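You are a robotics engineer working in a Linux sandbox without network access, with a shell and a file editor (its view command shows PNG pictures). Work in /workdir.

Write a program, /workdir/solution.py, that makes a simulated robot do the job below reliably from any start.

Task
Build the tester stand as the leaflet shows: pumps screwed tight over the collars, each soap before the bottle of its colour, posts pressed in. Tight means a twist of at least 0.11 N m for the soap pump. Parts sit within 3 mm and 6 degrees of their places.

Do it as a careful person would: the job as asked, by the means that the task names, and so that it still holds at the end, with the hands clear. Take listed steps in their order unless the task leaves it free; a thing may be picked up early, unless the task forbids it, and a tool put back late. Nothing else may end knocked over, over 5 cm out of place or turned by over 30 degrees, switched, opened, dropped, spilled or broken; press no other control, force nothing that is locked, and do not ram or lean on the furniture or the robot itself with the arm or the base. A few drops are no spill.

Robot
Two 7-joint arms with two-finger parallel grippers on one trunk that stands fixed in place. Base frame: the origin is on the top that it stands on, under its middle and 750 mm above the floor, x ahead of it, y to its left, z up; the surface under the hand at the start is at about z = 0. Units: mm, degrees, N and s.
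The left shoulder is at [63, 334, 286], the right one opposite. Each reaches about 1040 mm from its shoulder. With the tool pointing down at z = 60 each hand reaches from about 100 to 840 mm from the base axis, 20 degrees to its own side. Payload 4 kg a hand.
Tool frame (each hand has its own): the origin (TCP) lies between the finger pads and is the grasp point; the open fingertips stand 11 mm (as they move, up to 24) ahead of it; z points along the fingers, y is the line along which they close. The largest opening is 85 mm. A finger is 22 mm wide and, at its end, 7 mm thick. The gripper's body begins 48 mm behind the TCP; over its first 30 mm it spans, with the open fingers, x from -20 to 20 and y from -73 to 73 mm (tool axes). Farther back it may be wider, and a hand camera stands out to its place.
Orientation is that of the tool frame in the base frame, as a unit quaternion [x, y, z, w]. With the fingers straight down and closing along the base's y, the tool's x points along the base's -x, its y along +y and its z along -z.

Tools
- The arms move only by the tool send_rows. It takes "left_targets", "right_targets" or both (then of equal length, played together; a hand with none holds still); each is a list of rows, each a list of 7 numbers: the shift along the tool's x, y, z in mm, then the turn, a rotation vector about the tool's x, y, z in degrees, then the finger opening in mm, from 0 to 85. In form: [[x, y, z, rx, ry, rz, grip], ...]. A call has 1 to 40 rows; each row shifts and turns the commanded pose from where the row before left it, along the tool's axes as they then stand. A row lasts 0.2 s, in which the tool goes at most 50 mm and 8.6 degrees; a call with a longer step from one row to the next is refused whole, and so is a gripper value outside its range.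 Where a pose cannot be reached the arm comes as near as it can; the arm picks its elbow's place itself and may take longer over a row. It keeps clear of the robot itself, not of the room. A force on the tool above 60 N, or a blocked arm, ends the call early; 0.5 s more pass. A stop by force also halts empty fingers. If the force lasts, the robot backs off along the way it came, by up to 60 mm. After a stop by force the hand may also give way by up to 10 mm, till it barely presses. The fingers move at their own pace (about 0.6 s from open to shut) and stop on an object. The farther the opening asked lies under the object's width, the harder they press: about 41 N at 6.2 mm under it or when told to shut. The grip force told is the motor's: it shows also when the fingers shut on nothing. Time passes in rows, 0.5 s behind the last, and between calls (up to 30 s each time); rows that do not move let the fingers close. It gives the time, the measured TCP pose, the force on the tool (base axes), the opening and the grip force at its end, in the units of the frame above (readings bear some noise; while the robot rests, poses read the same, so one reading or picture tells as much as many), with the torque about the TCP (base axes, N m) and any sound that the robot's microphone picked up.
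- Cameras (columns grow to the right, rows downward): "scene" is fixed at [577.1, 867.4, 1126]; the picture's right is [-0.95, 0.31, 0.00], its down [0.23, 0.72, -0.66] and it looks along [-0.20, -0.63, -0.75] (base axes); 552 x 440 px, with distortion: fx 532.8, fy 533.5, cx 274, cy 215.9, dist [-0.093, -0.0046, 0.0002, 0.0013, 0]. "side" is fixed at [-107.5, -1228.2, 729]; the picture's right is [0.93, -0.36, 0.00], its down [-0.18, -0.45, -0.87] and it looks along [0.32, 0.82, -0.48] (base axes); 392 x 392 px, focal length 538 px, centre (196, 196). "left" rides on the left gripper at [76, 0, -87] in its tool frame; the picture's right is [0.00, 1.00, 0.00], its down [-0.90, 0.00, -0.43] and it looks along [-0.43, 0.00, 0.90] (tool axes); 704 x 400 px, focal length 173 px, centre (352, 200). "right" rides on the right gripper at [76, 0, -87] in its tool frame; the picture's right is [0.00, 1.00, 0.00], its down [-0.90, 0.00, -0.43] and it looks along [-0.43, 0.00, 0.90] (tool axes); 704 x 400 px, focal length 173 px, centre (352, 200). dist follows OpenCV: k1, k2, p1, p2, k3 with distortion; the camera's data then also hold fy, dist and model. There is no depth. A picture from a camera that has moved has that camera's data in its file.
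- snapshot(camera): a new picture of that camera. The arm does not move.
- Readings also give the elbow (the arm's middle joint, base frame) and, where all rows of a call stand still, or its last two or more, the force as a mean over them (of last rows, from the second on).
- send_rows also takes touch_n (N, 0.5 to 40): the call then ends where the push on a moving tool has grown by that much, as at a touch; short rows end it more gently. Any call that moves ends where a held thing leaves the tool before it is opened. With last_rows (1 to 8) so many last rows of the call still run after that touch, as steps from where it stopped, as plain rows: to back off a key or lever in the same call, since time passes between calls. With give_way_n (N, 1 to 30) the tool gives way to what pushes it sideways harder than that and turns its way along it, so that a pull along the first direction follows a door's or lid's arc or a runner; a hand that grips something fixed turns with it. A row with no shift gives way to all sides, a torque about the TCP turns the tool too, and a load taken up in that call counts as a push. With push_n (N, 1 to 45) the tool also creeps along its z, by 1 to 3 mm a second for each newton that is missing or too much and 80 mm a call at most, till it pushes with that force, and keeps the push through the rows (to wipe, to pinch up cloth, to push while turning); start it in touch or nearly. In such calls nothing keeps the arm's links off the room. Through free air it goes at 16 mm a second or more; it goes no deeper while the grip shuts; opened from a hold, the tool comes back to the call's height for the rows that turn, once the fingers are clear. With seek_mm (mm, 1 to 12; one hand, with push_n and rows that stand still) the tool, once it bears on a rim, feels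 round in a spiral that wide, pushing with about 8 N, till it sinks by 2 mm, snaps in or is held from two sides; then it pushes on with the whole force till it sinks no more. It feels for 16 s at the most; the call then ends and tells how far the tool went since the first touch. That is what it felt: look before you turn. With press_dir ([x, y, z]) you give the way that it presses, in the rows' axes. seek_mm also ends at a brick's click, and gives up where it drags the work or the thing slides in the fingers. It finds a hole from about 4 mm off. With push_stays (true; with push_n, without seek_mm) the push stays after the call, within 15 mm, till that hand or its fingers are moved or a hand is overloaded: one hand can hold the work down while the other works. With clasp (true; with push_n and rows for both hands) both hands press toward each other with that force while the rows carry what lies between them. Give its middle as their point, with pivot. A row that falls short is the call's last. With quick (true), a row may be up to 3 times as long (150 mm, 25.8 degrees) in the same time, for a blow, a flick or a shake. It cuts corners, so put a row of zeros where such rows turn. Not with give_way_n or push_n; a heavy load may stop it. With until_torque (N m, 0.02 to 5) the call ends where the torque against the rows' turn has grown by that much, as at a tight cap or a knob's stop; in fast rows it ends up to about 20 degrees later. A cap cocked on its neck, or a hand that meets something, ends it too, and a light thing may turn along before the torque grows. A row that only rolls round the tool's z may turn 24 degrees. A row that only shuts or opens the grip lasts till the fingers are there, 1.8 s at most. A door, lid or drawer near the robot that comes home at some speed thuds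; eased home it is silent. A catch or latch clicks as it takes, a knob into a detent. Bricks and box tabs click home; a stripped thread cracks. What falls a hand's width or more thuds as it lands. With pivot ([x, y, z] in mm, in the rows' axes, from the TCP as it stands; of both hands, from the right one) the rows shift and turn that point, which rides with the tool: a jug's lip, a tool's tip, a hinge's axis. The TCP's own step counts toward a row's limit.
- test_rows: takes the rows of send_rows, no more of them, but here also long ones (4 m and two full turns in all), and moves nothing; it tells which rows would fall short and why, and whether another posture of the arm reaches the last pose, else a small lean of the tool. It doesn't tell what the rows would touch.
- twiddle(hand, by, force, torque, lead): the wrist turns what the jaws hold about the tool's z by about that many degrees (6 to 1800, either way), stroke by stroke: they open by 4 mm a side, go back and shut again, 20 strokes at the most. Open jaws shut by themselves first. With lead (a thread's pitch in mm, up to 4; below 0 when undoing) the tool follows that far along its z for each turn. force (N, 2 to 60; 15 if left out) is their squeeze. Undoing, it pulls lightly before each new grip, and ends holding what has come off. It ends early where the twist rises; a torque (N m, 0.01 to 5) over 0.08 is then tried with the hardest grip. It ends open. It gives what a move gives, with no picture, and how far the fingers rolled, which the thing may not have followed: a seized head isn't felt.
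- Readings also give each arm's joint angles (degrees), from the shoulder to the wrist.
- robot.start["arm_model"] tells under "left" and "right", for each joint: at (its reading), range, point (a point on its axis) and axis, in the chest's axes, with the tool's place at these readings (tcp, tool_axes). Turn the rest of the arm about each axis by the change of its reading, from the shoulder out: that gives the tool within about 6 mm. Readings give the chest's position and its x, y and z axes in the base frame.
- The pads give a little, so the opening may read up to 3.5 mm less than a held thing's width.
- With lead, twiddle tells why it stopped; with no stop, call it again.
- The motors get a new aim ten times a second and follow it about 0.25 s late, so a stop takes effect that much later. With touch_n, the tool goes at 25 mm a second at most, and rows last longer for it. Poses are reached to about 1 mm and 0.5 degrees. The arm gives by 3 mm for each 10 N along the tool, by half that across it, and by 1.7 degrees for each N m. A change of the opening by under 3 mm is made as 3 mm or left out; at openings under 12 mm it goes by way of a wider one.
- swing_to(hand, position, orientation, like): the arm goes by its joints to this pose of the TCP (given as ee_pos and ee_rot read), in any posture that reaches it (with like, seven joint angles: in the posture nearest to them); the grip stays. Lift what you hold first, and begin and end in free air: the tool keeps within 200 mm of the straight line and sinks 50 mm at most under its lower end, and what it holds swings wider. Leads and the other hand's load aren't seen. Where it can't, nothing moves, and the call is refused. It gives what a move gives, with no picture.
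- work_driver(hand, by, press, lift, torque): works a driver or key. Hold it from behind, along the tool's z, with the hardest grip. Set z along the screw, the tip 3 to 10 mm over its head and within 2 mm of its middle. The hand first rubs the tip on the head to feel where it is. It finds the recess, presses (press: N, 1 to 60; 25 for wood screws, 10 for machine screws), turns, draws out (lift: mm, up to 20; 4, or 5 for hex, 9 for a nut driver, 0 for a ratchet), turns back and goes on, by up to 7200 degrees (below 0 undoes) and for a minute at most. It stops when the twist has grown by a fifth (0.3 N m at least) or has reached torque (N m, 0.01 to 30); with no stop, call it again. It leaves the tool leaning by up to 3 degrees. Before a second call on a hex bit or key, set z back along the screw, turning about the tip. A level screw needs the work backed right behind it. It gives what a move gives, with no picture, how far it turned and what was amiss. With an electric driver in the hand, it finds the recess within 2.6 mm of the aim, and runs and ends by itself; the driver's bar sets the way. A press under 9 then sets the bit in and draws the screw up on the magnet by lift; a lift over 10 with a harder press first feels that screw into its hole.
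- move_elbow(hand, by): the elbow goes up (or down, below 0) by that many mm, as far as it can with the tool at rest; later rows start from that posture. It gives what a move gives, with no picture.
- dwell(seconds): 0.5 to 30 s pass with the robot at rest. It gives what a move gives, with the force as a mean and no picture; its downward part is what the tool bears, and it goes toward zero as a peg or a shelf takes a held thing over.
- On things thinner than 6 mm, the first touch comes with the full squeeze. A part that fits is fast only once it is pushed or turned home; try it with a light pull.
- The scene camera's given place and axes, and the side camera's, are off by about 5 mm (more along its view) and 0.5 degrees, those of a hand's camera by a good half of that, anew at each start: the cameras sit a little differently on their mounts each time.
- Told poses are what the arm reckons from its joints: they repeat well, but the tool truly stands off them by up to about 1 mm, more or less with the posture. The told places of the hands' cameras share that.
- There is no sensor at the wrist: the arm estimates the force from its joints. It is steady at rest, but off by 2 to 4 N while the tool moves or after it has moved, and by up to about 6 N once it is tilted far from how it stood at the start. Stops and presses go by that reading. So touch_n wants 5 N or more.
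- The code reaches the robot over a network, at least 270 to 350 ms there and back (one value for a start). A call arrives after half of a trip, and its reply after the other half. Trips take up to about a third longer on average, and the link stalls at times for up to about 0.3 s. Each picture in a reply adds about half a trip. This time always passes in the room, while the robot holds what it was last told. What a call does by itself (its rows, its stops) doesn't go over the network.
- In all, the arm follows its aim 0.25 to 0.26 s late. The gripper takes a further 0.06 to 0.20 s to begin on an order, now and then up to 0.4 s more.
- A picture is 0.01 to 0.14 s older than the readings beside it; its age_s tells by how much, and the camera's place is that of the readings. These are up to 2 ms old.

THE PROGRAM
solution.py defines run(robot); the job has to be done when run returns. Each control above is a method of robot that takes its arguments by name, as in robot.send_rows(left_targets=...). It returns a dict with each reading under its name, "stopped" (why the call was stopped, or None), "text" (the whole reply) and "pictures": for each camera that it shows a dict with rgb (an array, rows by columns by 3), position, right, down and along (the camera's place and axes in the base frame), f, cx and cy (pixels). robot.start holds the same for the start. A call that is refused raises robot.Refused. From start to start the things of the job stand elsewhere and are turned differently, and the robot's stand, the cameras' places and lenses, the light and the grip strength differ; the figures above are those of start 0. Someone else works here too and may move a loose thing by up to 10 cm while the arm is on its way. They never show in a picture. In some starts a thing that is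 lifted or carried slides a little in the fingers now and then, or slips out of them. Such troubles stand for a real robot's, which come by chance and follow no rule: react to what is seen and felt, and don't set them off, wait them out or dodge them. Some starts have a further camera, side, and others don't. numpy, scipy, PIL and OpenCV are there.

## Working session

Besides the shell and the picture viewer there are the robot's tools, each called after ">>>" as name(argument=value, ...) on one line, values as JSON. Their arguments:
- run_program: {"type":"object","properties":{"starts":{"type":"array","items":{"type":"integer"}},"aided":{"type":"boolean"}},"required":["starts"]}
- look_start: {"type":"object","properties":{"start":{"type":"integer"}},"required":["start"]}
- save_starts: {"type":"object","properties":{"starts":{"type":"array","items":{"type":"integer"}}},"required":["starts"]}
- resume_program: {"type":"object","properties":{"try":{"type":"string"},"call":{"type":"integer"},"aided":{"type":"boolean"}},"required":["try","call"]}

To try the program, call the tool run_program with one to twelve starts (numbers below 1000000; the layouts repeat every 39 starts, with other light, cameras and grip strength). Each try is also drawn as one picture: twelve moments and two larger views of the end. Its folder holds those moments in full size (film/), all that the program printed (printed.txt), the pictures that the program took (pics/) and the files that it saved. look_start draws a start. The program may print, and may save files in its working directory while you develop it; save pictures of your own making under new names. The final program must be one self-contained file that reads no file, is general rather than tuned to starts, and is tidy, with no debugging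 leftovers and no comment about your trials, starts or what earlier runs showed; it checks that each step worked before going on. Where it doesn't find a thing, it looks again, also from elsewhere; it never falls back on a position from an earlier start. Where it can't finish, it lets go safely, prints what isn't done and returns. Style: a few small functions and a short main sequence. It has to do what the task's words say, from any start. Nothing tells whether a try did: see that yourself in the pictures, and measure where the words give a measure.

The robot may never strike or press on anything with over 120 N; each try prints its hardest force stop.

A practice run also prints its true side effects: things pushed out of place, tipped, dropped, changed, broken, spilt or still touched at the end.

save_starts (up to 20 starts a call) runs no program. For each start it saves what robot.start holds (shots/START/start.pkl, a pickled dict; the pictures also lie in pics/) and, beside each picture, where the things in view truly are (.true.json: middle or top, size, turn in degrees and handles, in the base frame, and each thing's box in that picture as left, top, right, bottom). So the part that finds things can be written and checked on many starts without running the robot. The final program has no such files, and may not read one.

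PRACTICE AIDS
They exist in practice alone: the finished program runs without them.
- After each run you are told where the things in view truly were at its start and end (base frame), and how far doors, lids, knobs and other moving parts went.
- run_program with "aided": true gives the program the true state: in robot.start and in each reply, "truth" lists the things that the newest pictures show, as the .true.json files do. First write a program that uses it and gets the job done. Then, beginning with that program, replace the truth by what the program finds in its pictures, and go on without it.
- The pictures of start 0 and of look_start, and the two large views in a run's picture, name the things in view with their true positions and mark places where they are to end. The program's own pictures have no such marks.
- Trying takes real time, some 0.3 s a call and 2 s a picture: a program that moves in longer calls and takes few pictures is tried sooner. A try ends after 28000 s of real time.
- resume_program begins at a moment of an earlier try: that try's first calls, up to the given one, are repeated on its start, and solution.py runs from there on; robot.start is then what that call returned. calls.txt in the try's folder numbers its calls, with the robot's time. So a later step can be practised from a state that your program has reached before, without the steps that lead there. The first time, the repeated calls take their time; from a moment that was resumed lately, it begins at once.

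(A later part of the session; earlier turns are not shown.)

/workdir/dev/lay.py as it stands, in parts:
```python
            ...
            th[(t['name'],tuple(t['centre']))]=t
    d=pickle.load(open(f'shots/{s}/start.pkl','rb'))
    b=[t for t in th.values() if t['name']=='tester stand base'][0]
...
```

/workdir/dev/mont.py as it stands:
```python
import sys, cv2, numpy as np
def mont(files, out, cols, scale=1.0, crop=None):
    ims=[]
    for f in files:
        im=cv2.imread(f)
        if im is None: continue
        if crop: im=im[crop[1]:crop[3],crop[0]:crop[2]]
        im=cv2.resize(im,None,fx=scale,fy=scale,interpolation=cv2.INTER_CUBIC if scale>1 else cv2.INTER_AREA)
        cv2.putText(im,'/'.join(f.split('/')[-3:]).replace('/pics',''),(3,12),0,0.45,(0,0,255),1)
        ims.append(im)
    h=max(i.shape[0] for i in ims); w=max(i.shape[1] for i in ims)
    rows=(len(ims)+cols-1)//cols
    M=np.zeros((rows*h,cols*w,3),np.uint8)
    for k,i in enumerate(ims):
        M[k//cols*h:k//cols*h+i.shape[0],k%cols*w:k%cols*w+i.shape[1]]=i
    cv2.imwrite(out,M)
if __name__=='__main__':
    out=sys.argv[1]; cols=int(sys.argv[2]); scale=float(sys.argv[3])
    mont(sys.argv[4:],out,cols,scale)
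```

```bash
cd /workdir; ls runs/004_start0/pics/*.png | tr '\n' ' '; python3 - <<'E'
import cv2,glob,numpy as np,json
fs=sorted(glob.glob('runs/004_start0/pics/*left.png'))[1:10]
C=np.array([568,-46,133.]); n=np.array([-0.877,0,0.479]); up=np.array([0.479,0,0.877]); rt=np.array([0,-1,0.])
S=3.6
U,V=np.meshgrid(np.arange(-215,215,1/S),np.arange(125,-160,-1/S))
P=C+U[...,None]*rt+V[...,None]*up
best=np.full(U.shape,1e9); out=np.zeros(U.shape+(3,),np.uint8)
for f in fs:
    im=cv2.imread(f); c=json.load(open(f[:-3]+'json'))
    d=P-np.array(c['position']); z=d@np.array(c['along'])
    u=d@np.array(c['right'])/z*c['f']+c['cx']-.5; v=d@np.array(c['down'])/z*c['f']+c['cy']-.5
    w=cv2.remap(im,u.astype('f4'),v.astype('f4'),cv2.INTER_CUBIC)
    cost=np.linalg.norm(d,axis=-1)+1e6*((v<0)|(v>222)|(u<0)|(u>703))
    m=cost<best; out[m]=w[m]; best[m]=cost[m]
cv2.imwrite('view/a.png',out)
E
```

```text
runs/004_start0/pics/000_left.png runs/004_start0/pics/000_right.png runs/004_start0/pics/000_scene.png runs/004_start0/pics/000_side.png runs/004_start0/pics/004_left.png runs/004_start0/pics/008_left.png runs/004_start0/pics/011_left.png runs/004_start0/pics/015_left.png runs/004_start0/pics/019_left.png runs/004_start0/pics/022_left.png runs/004_start0/pics/026_left.png runs/004_start0/pics/029_left.png runs/004_start0/pics/033_left.png runs/004_start0/pics/038_left.png runs/004_start0/pics/041_left.png runs/004_start0/pics/045_left.png runs/004_start0/pics/050_left.png runs/004_start0/pics/053_left.png runs/004_start0/pics/057_left.png runs/004_start0/pics/061_left.png runs/004_start0/pics/064_left.png runs/004_start0/pics/069_right.png runs/004_start0/pics/073_right.png runs/004_start0/pics/077_right.png 
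```

View /workdir/view/a.png

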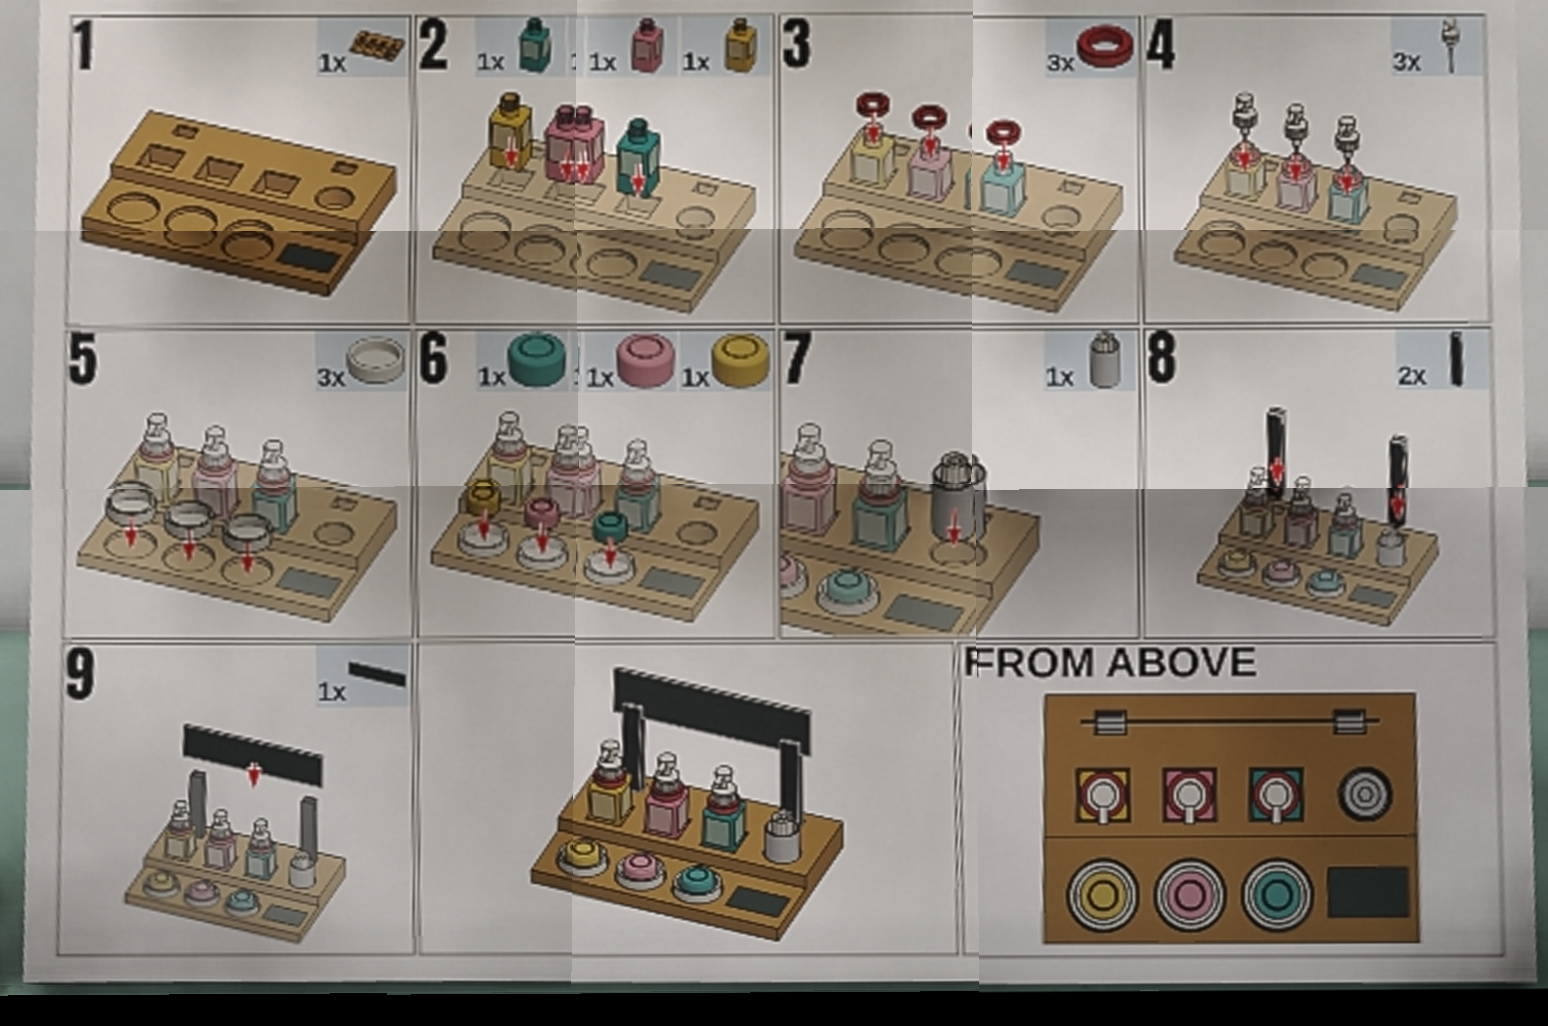

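```bash
cd /workdir; python3 - <<'E'
import sys; sys.path.insert(0,'dev')
from mont import mont
p='runs/004_start0/pics/'
mont([p+x+'.png' for x in ['038_left','050_left','053_left','057_left','061_left','064_left','069_right','073_right']],'view/a.png',2,1.6,(100,0,604,290))
E
```

```text
(no output)
```

View /workdir/view/a.png

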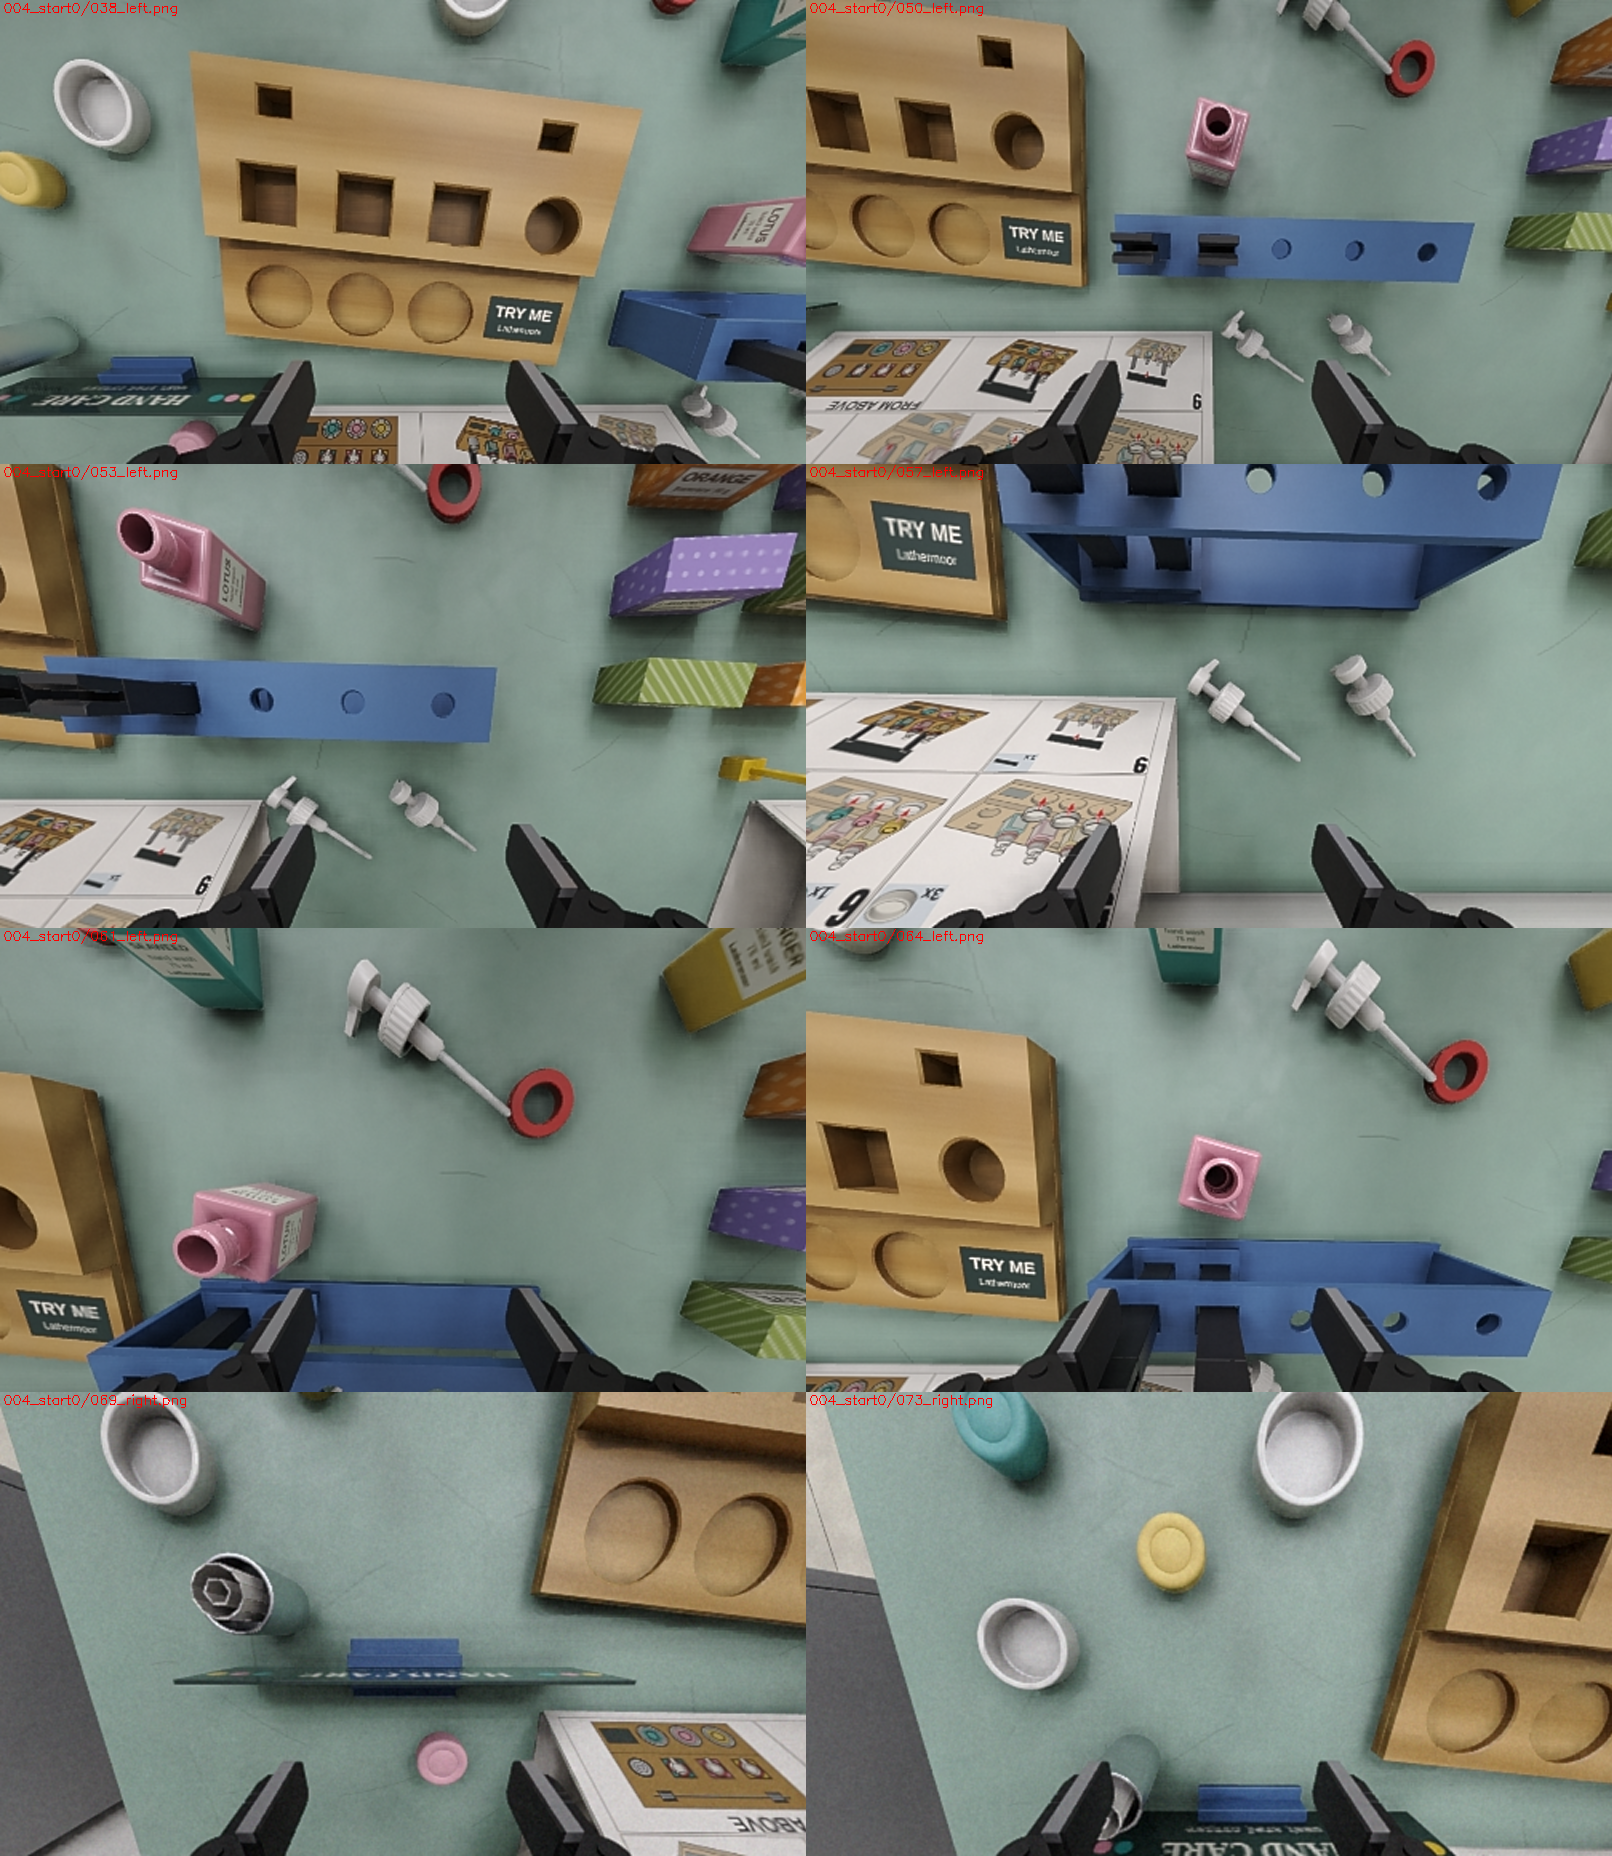

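```bash
cd /workdir; cat > dev/ortho0.py <<'E'
import cv2,numpy as np,pickle,json,glob,sys
def proj(c,P):
    d=P-np.array(c['position']); z=d@np.array(c['along'])
    z=np.where(z>1,z,np.nan)
    x=d@np.array(c['right'])/z; y=d@np.array(c['down'])/z
    if 'dist' in c:
        k1,k2,p1,p2,k3=c['dist'][:5]; r=x*x+y*y; g=1+k1*r+k2*r*r+k3*r**3
        x,y=x*g+2*p1*x*y+p2*(r+2*x*x),y*g+p1*(r+2*y*y)+2*p2*x*y
        x=np.where(r<1,x,np.nan)
    return np.nan_to_num(x*c['f']+c['cx']-.5,nan=-9),np.nan_to_num(y*c.get('fy',c['f'])+c['cy']-.5,nan=-9)
if __name__=='__main__':
    S=4.
    Y,X=np.meshgrid(np.arange(850,-950,-S),np.arange(900,-200,-S))
    P=np.dstack([X,Y,0*X]); ims=[]
    for s in map(int,sys.argv[1:]):
        d=pickle.load(open(f'shots/{s}/start.pkl','rb'))
        out=np.zeros(X.shape+(3,),np.uint8); best=np.full(X.shape,1e9)
        for k,c in d['pictures'].items():
            u,v=proj(c,P); im=c['rgb'][...,::-1]
            w=cv2.remap(im,u.astype('f4'),v.astype('f4'),cv2.INTER_LINEAR)
            ok=(u>0)&(v>0)&(u<im.shape[1]-1)&(v<im.shape[0]-1)
            cost=np.linalg.norm(P-np.array(c['position']),axis=-1)+1e10*~ok
            if k in('left','right'): cost+=1e5*((v>228)&(np.abs(u-352)<120+(v-228)*1.0))+1e5*(np.abs(u-352)>260)
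            m=cost<best; out[m]=w[m]; best[m]=cost[m]
        for y in(330,-330,0): cv2.circle(out,(int((850-y)/S),int((900-(60 if y else 0))/S)),12,(0,0,255),1)
        cv2.line(out,(0,int(200/S)),(999,int(200/S)),(255,0,0),1)
        cv2.putText(out,str(s),(3,18),0,0.6,(0,0,255),2); ims.append(out)
    while len(ims)%4: ims.append(ims[0]*0)
    cv2.imwrite('view/a.png',np.vstack([np.hstack(ims[i:i+4]) for i in range(0,len(ims),4)]))
E
python3 dev/ortho0.py 0 1 2 3 4 5 6 7 9 10 12 13 18 22 33 36
python3 - <<'E'
import json,glob,numpy as np,pickle
for s in range(39):
    th=json.load(open(f'/workdir/shots/{s}/pics/000_scene.true.json'))['things']
    out=[]
    for t in th[1:]:
        c=np.array(t['centre'][:2]); dl=np.linalg.norm(c-[60,330]); dr=np.linalg.norm(c-[60,-330])
        if min(dl,dr)<245 or np.linalg.norm(c)<180 or min(dl,dr)>660: out.append(f"{t['name'].split()[-1]}{c.astype(int).tolist()} {dl:.0f}/{dr:.0f}")
    p=th[-1]
    print(s,'pump',p['centre'],p['tilt'],'|','; '.join(out))
E
```

```text
0 pump [232.0, 266.0, 12.0] 90 | bottle[191, 422] 160/763; collar[256, 334] 196/692; dish[154, -68] 409/278; soap[284, -424] 787/243; collar[149, 81] 264/421; bottle[180, 147] 219/492; collar[60, 194] 136/524; dish[233, -349] 701/174; pump[232, 266] 184/620
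1 pump [295.0, 536.0, 17.0] 89 | collar[285, 304] 226/673; dish[129, 69] 270/405; bottle[130, 160] 184/495; collar[203, 154] 227/505; soap[194, -365] 708/138; bottle[231, 467] 219/815; collar[300, 370] 243/740; dish[109, -470] 801/148; holder[238, -209] 568/215
2 pump [363.0, 105.0, 12.0] 90 | bottle[145, -149] 486/200; dish[93, -557] 888/229
3 pump [556.0, 154.0, 12.0] 90 | bottle[153, 4] 339/347; collar[121, -124] 458/215; dish[223, -310] 660/164; soap[170, -427] 765/147
4 pump [604.0, 161.0, 10.0] 79 | dish[-2, 206] 139/540; soap[69, 138] 192/468; bottle[239, 389] 188/741; collar[205, 306] 147/652; dish[-69, -198] 544/185; soap[178, -246] 588/145; dish[-101, 55] 319/417; soap[149, 193] 163/531; holder[111, -19] 353/315; sign[142, -138] 475/209
5 pump [575.0, 138.0, 10.0] 76 | bottle[151, 64] 281/404; dish[145, -242] 578/122; soap[243, -332] 687/183; collar[132, 148] 196/483; dish[209, -504] 847/229
6 pump [324.0, 289.0, 14.0] 90 | bottle[210, 365] 154/711; dish[205, -292] 639/150; collar[160, 200] 164/539; dish[196, -447] 789/179
7 pump [241.0, 432.0, 12.0] 90 | bottle[244, 172] 243/535; dish[192, -134] 482/236; soap[208, -332] 678/148; holder[168, -488] 825/191; pump[241, 432] 208/783
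8 pump [408.0, 299.0, 12.0] 90 | collar[120, 132] 207/466; collar[242, 327] 182/682; dish[173, -275] 615/126; holder[217, -431] 777/187
9 pump [222.0, 461.0, 12.0] 90 | dish[212, -349] 696/153; dish[274, -239] 608/233; bottle[240, 420] 201/771; collar[244, 306] 186/662; pump[222, 461] 208/807
10 pump [192.0, 334.0, 13.0] 82 | bottle[695, 553] 673/1088; collar[215, 332] 155/680; dish[149, -167] 505/186; bottle[183, 413] 148/753; dish[174, -25] 373/326; bottle[182, 230] 158/573; pump[192, 334] 132/677
11 pump [255.0, 244.0, 12.0] 90 | bottle[272, 336] 212/699; collar[108, 201] 138/533; bottle[187, 164] 209/510; dish[193, -294] 638/138; soap[145, -53] 392/290; pump[255, 244] 213/606
12 pump [462.0, 320.0, 12.0] 90 | collar[236, 206] 215/564; dish[203, -434] 777/177; dish[293, -315] 686/233
13 pump [268.0, 596.0, 12.0] 90 | bottle[156, 290] 104/627; soap[165, -22] 367/325; collar[175, 143] 220/487; collar[227, 422] 191/770; dish[142, -185] 521/167; holder[178, -282] 623/127
14 pump [304.0, 333.0, 12.0] 90 | collar[158, 509] 204/845; soap[271, -391] 751/220; bottle[159, 313] 100/651; collar[146, 170] 182/507; dish[122, 54] 283/389; soap[116, -84] 418/252; bottle[76, 422] 93/752; holder[258, -224] 588/225; pump[304, 333] 244/706
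15 pump [294.0, 264.0, 13.0] 90 | collar[174, -25] 373/326; dish[68, -138] 468/192; bottle[100, 206] 130/537; bottle[273, 228] 236/597; collar[181, 206] 173/549; dish[126, -426] 759/116; soap[240, -364] 717/183; pump[294, 264] 243/638
16 pump [290.0, 417.0, 12.0] 90 | bottle[141, 426] 126/760; collar[136, 275] 94/610; collar[214, 206] 198/558; collar[241, 324] 181/679; soap[140, -202] 538/151
17 pump [410.0, 232.0, 12.0] 90 | dish[168, -40] 385/309; bottle[151, 66] 279/406; soap[192, -316] 659/133
18 pump [326.0, 349.0, 43.0] 36 | collar[220, 450] 200/796; soap[285, -366] 731/228; bottle[150, 268] 109/605; dish[212, -147] 501/238
19 pump [634.0, 283.0, 12.0] 90 | collar[227, 183] 222/539; bottle[256, 382] 203/738; bottle[158, 234] 137/572; dish[280, -434] 795/243; soap[234, -239] 595/196
20 pump [542.0, 460.0, 55.0] 10 | soap[156, -278] 616/109; collar[253, 272] 202/632; bottle[190, 175] 202/521; soap[114, 40] 295/374
21 pump [261.0, 420.0, 12.0] 90 | dish[232, -203] 560/214; pump[261, 420] 220/776
22 pump [296.0, 276.0, 43.0] 36 | bottle[114, 109] 228/442; collar[172, 29] 321/376; dish[158, -78] 420/270; soap[249, -415] 769/207; holder[159, -293] 631/106; pump[296, 276] 242/650
23 pump [268.0, 204.0, 12.0] 90 | bottle[208, 372] 154/717; collar[97, 122] 211/454; dish[148, 19] 323/360; dish[129, -209] 543/139; dish[186, -353] 695/128; soap[230, -259] 613/184; pump[268, 204] 243/573
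24 pump [348.0, 359.0, 12.0] 90 | bottle[93, 116] 217/447; bottle[229, 412] 188/761; dish[270, -383] 743/217; soap[120, -110] 444/228; collar[275, 336] 215/700; dish[96, -464] 795/139; soap[54, -198] 528/132
25 pump [361.0, 458.0, 12.0] 90 | bottle[153, 414] 125/750; collar[250, 201] 230/564; dish[86, -147] 478/185; collar[217, 276] 166/626; dish[259, -279] 641/205; holder[122, -7] 343/329
26 pump [488.0, 574.0, 12.0] 90 | bottle[77, 174] 157/504; dish[128, 67] 272/403; collar[163, 219] 151/559; dish[229, -378] 728/176; bottle[273, 406] 226/766; dish[149, -252] 589/118; holder[206, -163] 514/222
27 pump [163.0, 482.0, 12.0] 90 | collar[166, 258] 128/597; soap[202, -220] 568/180; bottle[153, 153] 200/492; dish[217, -375] 722/163; bottle[283, 363] 225/728; collar[269, 437] 235/795; dish[68, -201] 531/129; soap[289, -289] 660/233; pump[163, 482] 184/819
28 pump [338.0, 173.0, 12.0] 90 | collar[698, 145] 664/795; bottle[164, 54] 295/398; bottle[113, 198] 142/531; holder[255, -219] 583/224
29 pump [502.0, 423.0, 68.0] 8 | collar[171, 221] 156/562; collar[220, 392] 172/740; soap[291, -253] 627/243; holder[164, -158] 499/201
30 pump [280.0, 280.0, 17.0] 89 | dish[150, -50] 391/294; soap[242, -436] 787/211; bottle[297, 382] 243/750; bottle[86, 126] 206/457; collar[201, 423] 169/766; pump[280, 280] 226/648
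31 pump [582.0, 266.0, 12.0] 90 | collar[221, 326] 161/675; dish[105, 2] 331/335; bottle[227, 395] 179/744; dish[199, -181] 530/204; soap[91, -233] 564/102; bottle[57, 188] 142/518; collar[238, 261] 191/617
32 pump [321.0, 235.0, 12.0] 90 | bottle[118, -7] 342/328; collar[102, 74] 259/406; dish[165, -323] 661/105; soap[279, -251] 621/233; dish[151, -462] 797/160
33 pump [283.0, 480.0, 12.0] 90 | bottle[246, 438] 215/790; collar[149, 293] 96/629; dish[188, -205] 550/179; soap[213, -315] 663/154; soap[211, -458] 802/198
34 pump [404.0, 426.0, 9.0] 78 | bottle[157, 320] 98/657; collar[136, 180] 168/516; collar[161, 423] 137/760; dish[251, -395] 750/202; dish[210, -213] 563/190
35 pump [527.0, 615.0, 9.0] 78 | collar[201, 138] 238/489; dish[126, 95] 244/430; collar[212, 304] 154/652; dish[134, -164] 500/182
36 pump [148.0, 515.0, 12.0] 90 | collar[204, 315] 145/661; collar[192, 429] 165/770; soap[699, -161] 806/661; pump[148, 515] 205/850
37 pump [117.0, 335.0, 12.0] 90 | collar[184, 300] 128/642; bottle[173, 193] 178/535; collar[274, 260] 225/628; dish[272, -238] 606/231; dish[101, -12] 344/321; pump[117, 335] 57/667
38 pump [331.0, 373.0, 12.0] 90 | bottle[164, 274] 118/613; collar[261, 249] 217/613; bottle[169, 468] 176/805; dish[229, -176] 533/229; soap[289, -372] 738/233; collar[253, 455] 230/808; soap[208, 138] 242/491
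```

View /workdir/view/a.png

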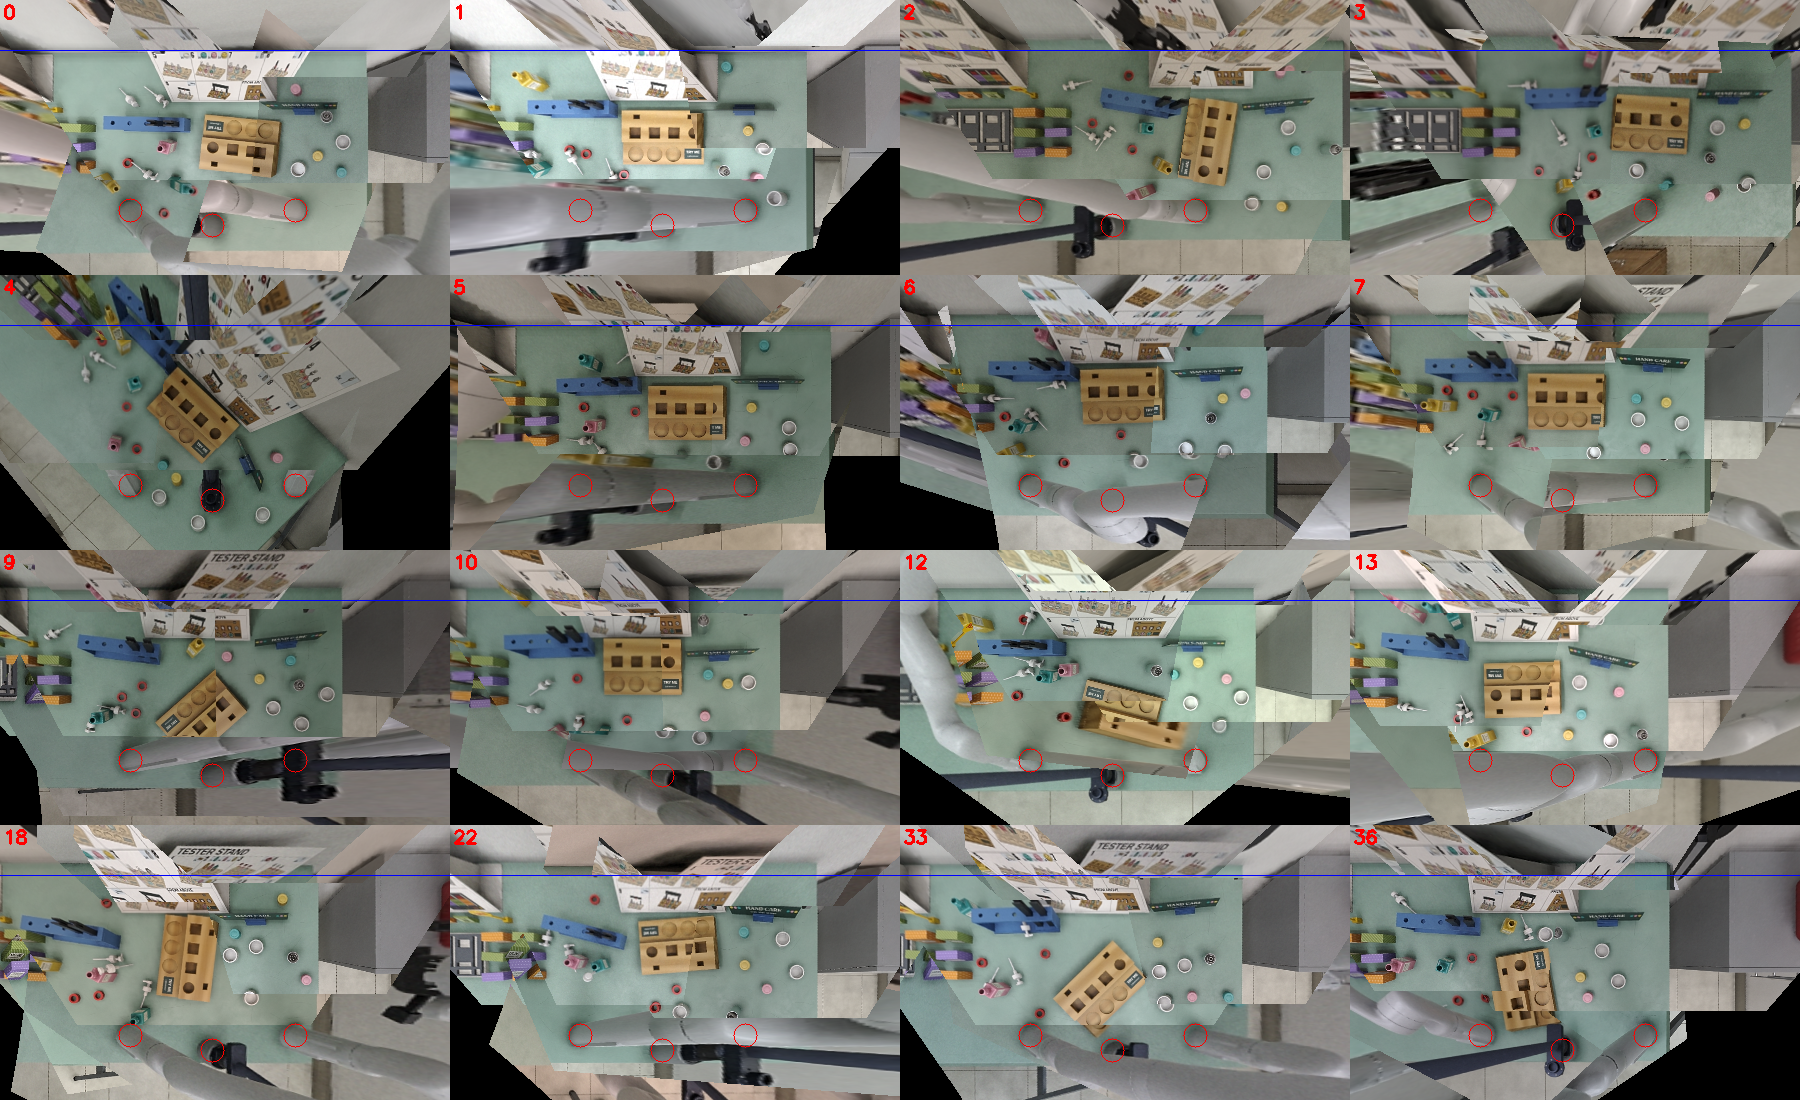

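```bash
cd /workdir; cat > dev/tab.py <<'E'
import cv2,numpy as np,pickle,sys
sys.path.insert(0,'dev')
from ortho0 import proj
def table_colour(rgb):
    L=np.log(cv2.GaussianBlur(rgb.astype('f4'),(0,0),1.2)+4)
    a,b=L[...,1]-L[...,0],L[...,1]-L[...,2]
    ok=(L[...,1]>3.9)
    H=np.histogram2d(a[ok],b[ok],[60,60],[[-0.1,0.5],[-0.2,0.4]])[0]
    H=cv2.GaussianBlur(H,(0,0),1.5)
    A,B=np.meshgrid(np.arange(60)*.01-0.095,np.arange(60)*.01-.195,indexing='ij')
    G=H*(A+0.5*B>0.16)*(A>0.08)
    i=np.unravel_index(G.argmax(),H.shape)
    m=ok&(np.hypot(a-A[i],b-B[i])<0.05)
    G2=H*(np.hypot(A-A[i],B-B[i])>0.1); j=np.unravel_index(G2.argmax(),H.shape)
    return A[i],B[i],np.exp(np.median(L[...,1][m])),m.mean(),A[j],B[j]
if __name__=='__main__':
  for s in range(0,39,2):
    d=pickle.load(open(f'shots/{s}/start.pkl','rb'))
    print(s,' | '.join(k[:2]+' %.2f %.2f %3.0f %.2f (%.2f %.2f)'%table_colour(c['rgb']) for k,c in d['pictures'].items()))
E
python3 dev/tab.py
```

```text
0 sc 0.14 0.07 145 0.25 (-0.01 0.02) | ri 0.14 0.05 147 0.19 (-0.01 0.01) | le 0.14 0.07 173 0.24 (-0.01 0.01) | si 0.11 0.11 160 0.25 (-0.07 0.04)
2 sc 0.11 0.11 134 0.22 (-0.04 0.07) | ri 0.12 0.09 149 0.28 (-0.02 0.04) | le 0.10 0.15 130 0.27 (-0.06 0.09) | si 0.17 0.09 137 0.16 (0.01 0.04)
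4 sc 0.19 0.10 129 0.23 (0.01 0.08) | ri 0.14 0.10 124 0.27 (-0.01 0.07) | le 0.17 0.08 135 0.24 (-0.01 0.04) | si 0.17 0.09 133 0.15 (-0.01 0.04)
6 sc 0.17 0.07 145 0.25 (-0.01 0.01) | ri 0.18 0.04 155 0.25 (0.02 -0.02) | le 0.12 0.09 125 0.27 (-0.02 0.04) | si 0.14 0.07 116 0.15 (-0.04 0.01)
8 sc 0.18 0.16 125 0.16 (-0.01 0.08) | ri 0.10 0.15 134 0.18 (-0.04 0.09) | le 0.12 0.14 141 0.26 (-0.04 0.09) | si 0.15 0.15 109 0.12 (-0.02 0.05)
10 sc 0.11 0.09 126 0.20 (-0.04 0.04) | ri 0.11 0.09 151 0.27 (-0.04 0.04) | le 0.15 0.07 141 0.33 (0.01 0.01) | si 0.15 0.07 124 0.35 (-0.02 0.01)
12 sc 0.19 0.09 153 0.24 (0.02 0.04) | ri 0.18 0.11 196 0.20 (0.04 0.08) | le 0.17 0.08 160 0.29 (0.01 0.02) | si 0.11 0.11 151 0.23 (-0.04 0.08)
14 sc 0.12 0.10 133 0.24 (-0.04 0.07) | ri 0.12 0.09 120 0.17 (-0.02 0.04) | le 0.12 0.09 163 0.31 (-0.01 0.04) | si 0.14 0.12 158 0.24 (-0.02 0.09)
16 sc 0.14 0.09 155 0.19 (-0.01 0.05) | ri 0.14 0.08 173 0.21 (0.01 0.02) | le 0.15 0.09 143 0.32 (0.01 0.04) | si 0.15 0.09 133 0.15 (0.01 0.04)
18 sc 0.14 0.08 142 0.25 (-0.01 0.04) | ri 0.14 0.07 162 0.20 (-0.02 0.01) | le 0.11 0.11 150 0.28 (-0.07 0.05) | si 0.14 0.09 171 0.24 (-0.01 0.04)
20 sc 0.12 0.08 113 0.26 (-0.04 0.04) | ri 0.11 0.09 160 0.25 (-0.04 0.04) | le 0.14 0.07 161 0.35 (-0.02 0.01) | si 0.11 0.09 151 0.22 (-0.06 0.04)
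22 sc 0.10 0.14 122 0.10 (0.01 0.09) | ri 0.14 0.05 154 0.29 (-0.01 0.01) | le 0.14 0.05 170 0.32 (-0.01 0.01) | si 0.18 0.07 153 0.22 (0.01 0.01)
24 sc 0.14 0.12 121 0.22 (-0.06 0.08) | ri 0.12 0.08 125 0.25 (-0.04 0.04) | le 0.14 0.10 131 0.22 (-0.04 0.04) | si 0.14 0.11 139 0.21 (-0.04 0.04)
26 sc 0.11 0.11 142 0.16 (-0.04 0.08) | ri 0.11 0.15 122 0.22 (-0.06 0.09) | le 0.11 0.12 148 0.28 (-0.04 0.08) | si 0.15 0.10 129 0.18 (-0.02 0.04)
28 sc 0.19 0.09 123 0.22 (-0.01 0.02) | ri 0.17 0.05 134 0.23 (0.01 0.01) | le 0.14 0.09 140 0.28 (-0.02 0.04) | si 0.14 0.09 131 0.35 (-0.04 0.04)
30 sc 0.17 0.09 145 0.24 (0.01 0.04) | ri 0.17 0.08 161 0.17 (0.01 0.04) | le 0.18 0.08 131 0.23 (0.02 0.04) | si 0.14 0.08 134 0.23 (-0.01 0.02)
32 sc 0.12 0.08 155 0.27 (-0.02 0.04) | ri 0.17 0.04 165 0.21 (0.02 0.01) | le 0.14 0.08 136 0.24 (0.01 0.04) | si 0.17 0.05 144 0.35 (0.01 0.01)
34 sc 0.11 0.12 148 0.26 (-0.02 0.04) | ri 0.14 0.09 207 0.24 (0.01 0.08) | le 0.11 0.12 169 0.25 (-0.04 0.09) | si 0.08 0.16 165 0.25 (-0.07 0.09)
36 sc 0.15 0.04 132 0.24 (-0.01 -0.04) | ri 0.14 0.05 146 0.24 (-0.02 0.01) | le 0.14 0.05 146 0.30 (-0.02 0.01) | si 0.18 0.04 146 0.25 (0.01 -0.01)
38 sc 0.14 0.04 188 0.31 (0.01 -0.01) | ri 0.12 0.08 176 0.25 (-0.04 0.02) | le 0.10 0.14 158 0.31 (-0.07 0.09) | si 0.11 0.09 148 0.25 (-0.04 0.04)
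```

```bash
cd /workdir; mkdir -p src; cat > src/a_head.py <<'E'
"""Builds the tester stand of the leaflet with two arms. Units: mm, degrees, N."""
import cv2
import numpy as np
from scipy.spatial.transform import Rotation

HANDS = ("left", "right")
UP = np.array([0.0, 0.0, 1.0])


# ---------------------------------------------------------------- poses

def pose(position=(0, 0, 0), yaw=0.0, pitch=0.0, roll=0.0):
    """A 4 x 4 pose; it turns about z, then about the new y, then about the new z."""
    T = np.eye(4)
    T[:3, :3] = Rotation.from_euler("ZYZ", [yaw, pitch, roll], degrees=True).as_matrix()
    T[:3, 3] = position
    return T


def shifted(T, shift):
    T = T.copy()
    T[..., :3, 3] += shift
    return T


def twist(x):
    """The pose for a shift x[:3] and a rotation vector x[3:]."""
    T = np.eye(4)
    T[:3, :3] = Rotation.from_rotvec(x[3:], degrees=True).as_matrix()
    T[:3, 3] = x[:3]
    return T


def apply(T, points):
    return points @ T[:3, :3].T + T[:3, 3]


def heading(v):
    return np.degrees(np.arctan2(v[1], v[0]))


def wrap(angle, period=360.0):
    return (angle + period / 2) % period - period / 2


inv, norm = np.linalg.inv, np.linalg.norm
E
cat > dev/tab2.py <<'E'
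import cv2,numpy as np,pickle,sys,json
sys.path.insert(0,'dev')
from ortho0 import proj
def table_mask(rgb):
    L=np.log(cv2.GaussianBlur(rgb.astype('f4'),(0,0),1.2)+4)
    a,b=L[...,1]-L[...,0],L[...,1]-L[...,2]
    ok=(L[...,1]>3.9)
    c=np.array([.14,.09])
    for r in (.1,.08,.06,.06):
        m=ok&(np.hypot(a-c[0],b-c[1])<r)&(a+b/2>.13); c=np.array([np.median(a[m]),np.median(b[m])])
    m=ok&(np.hypot(a-c[0],b-c[1])<0.065)
    return cv2.morphologyEx(m.astype('u1'),cv2.MORPH_OPEN,np.ones((5,5)))
def find_table(pics):
    S=5.
    X,Y=np.meshgrid(np.arange(-600,1200,S),np.arange(-1200,1200,S),indexing='ij')
    P=np.dstack([X,Y,0*X]); M=np.zeros(X.shape,'u1')
    for k,c in pics.items():
        u,v=proj(c,P); M|=cv2.remap(table_mask(c['rgb']),u.astype('f4'),v.astype('f4'),cv2.INTER_NEAREST)
    n,lab,st,_=cv2.connectedComponentsWithStats(cv2.dilate(M,np.ones((5,5))))
    M=(M>0)&(st[lab,4]>1500)
    pts=P[M][:,:2]
    best=None
    for a in np.arange(-70,70,.5):
        nn=np.array([np.cos(np.radians(a)),np.sin(np.radians(a))]); d=pts@nn
        lo,hi=np.percentile(d,[.1,99.9])
        if best is None or hi-lo<best[0]: best=(hi-lo,a,lo,hi,nn)
    return best,pts
if __name__=='__main__':
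  U=[]
  for s in range(0,39):
    d=pickle.load(open(f'shots/{s}/start.pkl','rb'))
    (w,a,lo,hi,nn),pts=find_table(d['pictures']); t=np.array([-nn[1],nn[0]]); e=np.percentile(pts@t,.1)
    th=json.load(open(f'shots/{s}/pics/000_scene.true.json'))['things']
    c=np.array([x['centre'][:2] for x in th]); 
    print(s,'w %.0f a %.1f lo %.0f hi %.0f end %.0f'%(w,a,lo,hi,e),'base',(hi-c[0]@nn).round(),(c[0]@t-e).round(),'v',(hi-c@nn).min().round(),(hi-c@nn).max().round(),'u',(c@t-e).min().round(),(c@t-e).max().round(),[(k[0],round(v['f']),'d'*('dist' in v),v['rgb'].shape[1]) for k,v in d['pictures'].items()] if s%8==0 else '')
E
python3 dev/tab2.py; python3 -c "
import pickle
S=set()
for s in range(39):
    for k,v in pickle.load(open(f'/workdir/shots/{s}/start.pkl','rb'))['pictures'].items(): S.add((k,round(v['f']),v.get('model'),v['rgb'].shape) if k in('left','right') else (k,v.get('model')))
print(S)"
```

```text
0 w 799 a 0.5 lo -102 hi 697 end -629 base 370.0 510.0 v 164.0 636.0 u 107.0 1049.0 [('s', 533, 'd', 552), ('r', 173, '', 704), ('l', 173, '', 704), ('s', 538, '', 392)]
1 w 810 a 0.5 lo -108 hi 702 end -579 base 352.0 576.0 v 72.0 597.0 u 108.0 1112.0 
2 w 817 a 0.5 lo -71 hi 746 end -930 base 411.0 550.0 v 146.0 673.0 u 82.0 1031.0 
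3 w 800 a 0.0 lo -50 hi 750 end -920 base 353.0 570.0 v 101.0 629.0 u 182.0 1074.0 
4 w 806 a -45.0 lo -308 hi 499 end -290 base 323.0 588.0 v 185.0 646.0 u 101.0 1049.0 
5 w 780 a 0.0 lo -85 hi 695 end -675 base 345.0 575.0 v 85.0 563.0 u 171.0 988.0 
6 w 815 a 0.0 lo -70 hi 745 end -635 base 329.0 591.0 v 65.0 585.0 u 109.0 1055.0 
7 w 805 a 0.0 lo -55 hi 750 end -585 base 355.0 568.0 v 216.0 582.0 u 97.0 1043.0 
8 w 820 a 0.0 lo -70 hi 750 end -625 base 339.0 563.0 v 98.0 630.0 u 51.0 1050.0 [('s', 376, 'd', 552), ('r', 173, '', 704), ('l', 173, '', 704), ('s', 538, '', 392)]
9 w 800 a 0.0 lo -50 hi 750 end -540 base 513.0 585.0 v 68.0 538.0 u 93.0 1001.0 
10 w 785 a 0.0 lo -35 hi 750 end -485 base 321.0 564.0 v 55.0 601.0 u 151.0 1038.0 
11 w 840 a 0.0 lo -90 hi 750 end -535 base 372.0 583.0 v 244.0 642.0 u 108.0 988.0 
12 w 803 a -0.5 lo -54 hi 749 end -600 base 499.0 571.0 v 132.0 543.0 u 94.0 1093.0 
13 w 795 a 0.0 lo -50 hi 745 end -420 base 399.0 583.0 v 66.0 603.0 u 138.0 1016.0 
14 w 815 a 0.0 lo -110 hi 705 end -475 base 367.0 563.0 v 156.0 629.0 u 84.0 984.0 
15 w 825 a 0.0 lo -105 hi 720 end -670 base 370.0 555.0 v 186.0 652.0 u 107.0 934.0 
16 w 809 a -0.5 lo -56 hi 753 end -469 base 369.0 571.0 v 73.0 620.0 u 67.0 1041.0 [('s', 544, 'd', 552), ('r', 173, '', 704), ('l', 173, '', 704), ('s', 297, '', 392)]
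17 w 805 a 0.0 lo -45 hi 760 end -578 base 362.0 570.0 v 132.0 609.0 u 132.0 1021.0 
18 w 805 a 0.0 lo -60 hi 745 end -420 base 378.0 520.0 v 149.0 595.0 u 54.0 1044.0 
19 w 820 a 0.0 lo -70 hi 750 end -570 base 342.0 568.0 v 116.0 592.0 u 121.0 952.0 
20 w 800 a 0.0 lo -55 hi 745 end -425 base 343.0 567.0 v 198.0 631.0 u 125.0 1018.0 
21 w 815 a 0.0 lo -65 hi 750 end -570 base 340.0 551.0 v 65.0 583.0 u 66.0 990.0 
22 w 800 a 0.0 lo -45 hi 755 end -640 base 338.0 576.0 v 158.0 641.0 u 110.0 961.0 
23 w 1255 a 0.0 lo -60 hi 1195 end -1200 base 771.0 1198.0 v 666.0 1098.0 u 723.0 1579.0 
24 w 815 a 0.0 lo -115 hi 700 end -580 base 353.0 577.0 v 144.0 646.0 u 92.0 992.0 [('s', 544, 'd', 552), ('r', 173, '', 704), ('l', 173, '', 704), ('s', 497, '', 392)]
25 w 815 a 0.0 lo -65 hi 750 end -450 base 336.0 583.0 v 129.0 664.0 u 171.0 1033.0 
26 w 795 a 0.0 lo -95 hi 700 end -475 base 350.0 575.0 v 212.0 623.0 u 97.0 1049.0 
27 w 810 a 0.0 lo -115 hi 695 end -500 base 336.0 584.0 v 84.0 627.0 u 110.0 982.0 
28 w 800 a -0.5 lo -44 hi 756 end -730 base 337.0 582.0 v 59.0 645.0 u 96.0 969.0 
29 w 790 a 0.0 lo -45 hi 745 end -620 base 340.0 575.0 v 146.0 595.0 u 67.0 1043.0 
30 w 815 a 0.0 lo -120 hi 695 end -570 base 340.0 553.0 v 49.0 609.0 u 134.0 1028.0 
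31 w 805 a 0.0 lo -110 hi 695 end -590 base 343.0 590.0 v 113.0 638.0 u 187.0 1040.0 
32 w 800 a 0.0 lo -50 hi 750 end -625 base 337.0 569.0 v 141.0 648.0 u 163.0 1041.0 [('s', 400, 'd', 552), ('r', 173, '', 704), ('l', 173, '', 704), ('s', 437, '', 392)]
33 w 805 a 0.0 lo -60 hi 745 end -540 base 495.0 588.0 v 50.0 596.0 u 82.0 1068.0 
34 w 788 a -0.5 lo -39 hi 749 end -560 base 349.0 614.0 v 154.0 615.0 u 167.0 1047.0 
35 w 787 a -0.5 lo -33 hi 754 end -416 base 367.0 553.0 v 185.0 629.0 u 76.0 1035.0 
36 w 795 a 0.0 lo -40 hi 755 end -425 base 516.0 568.0 v 56.0 607.0 u 210.0 1034.0 
37 w 809 a 0.5 lo -48 hi 760 end -550 base 342.0 599.0 v 81.0 659.0 u 125.0 1071.0 
38 w 799 a -0.5 lo -46 hi 753 end -417 base 341.0 556.0 v 146.0 591.0 u 48.0 969.0 
{('right', 173, None, (400, 704, 3)), ('left', 173, None, (400, 704, 3)), ('side', None), ('scene', 'radial')}
```

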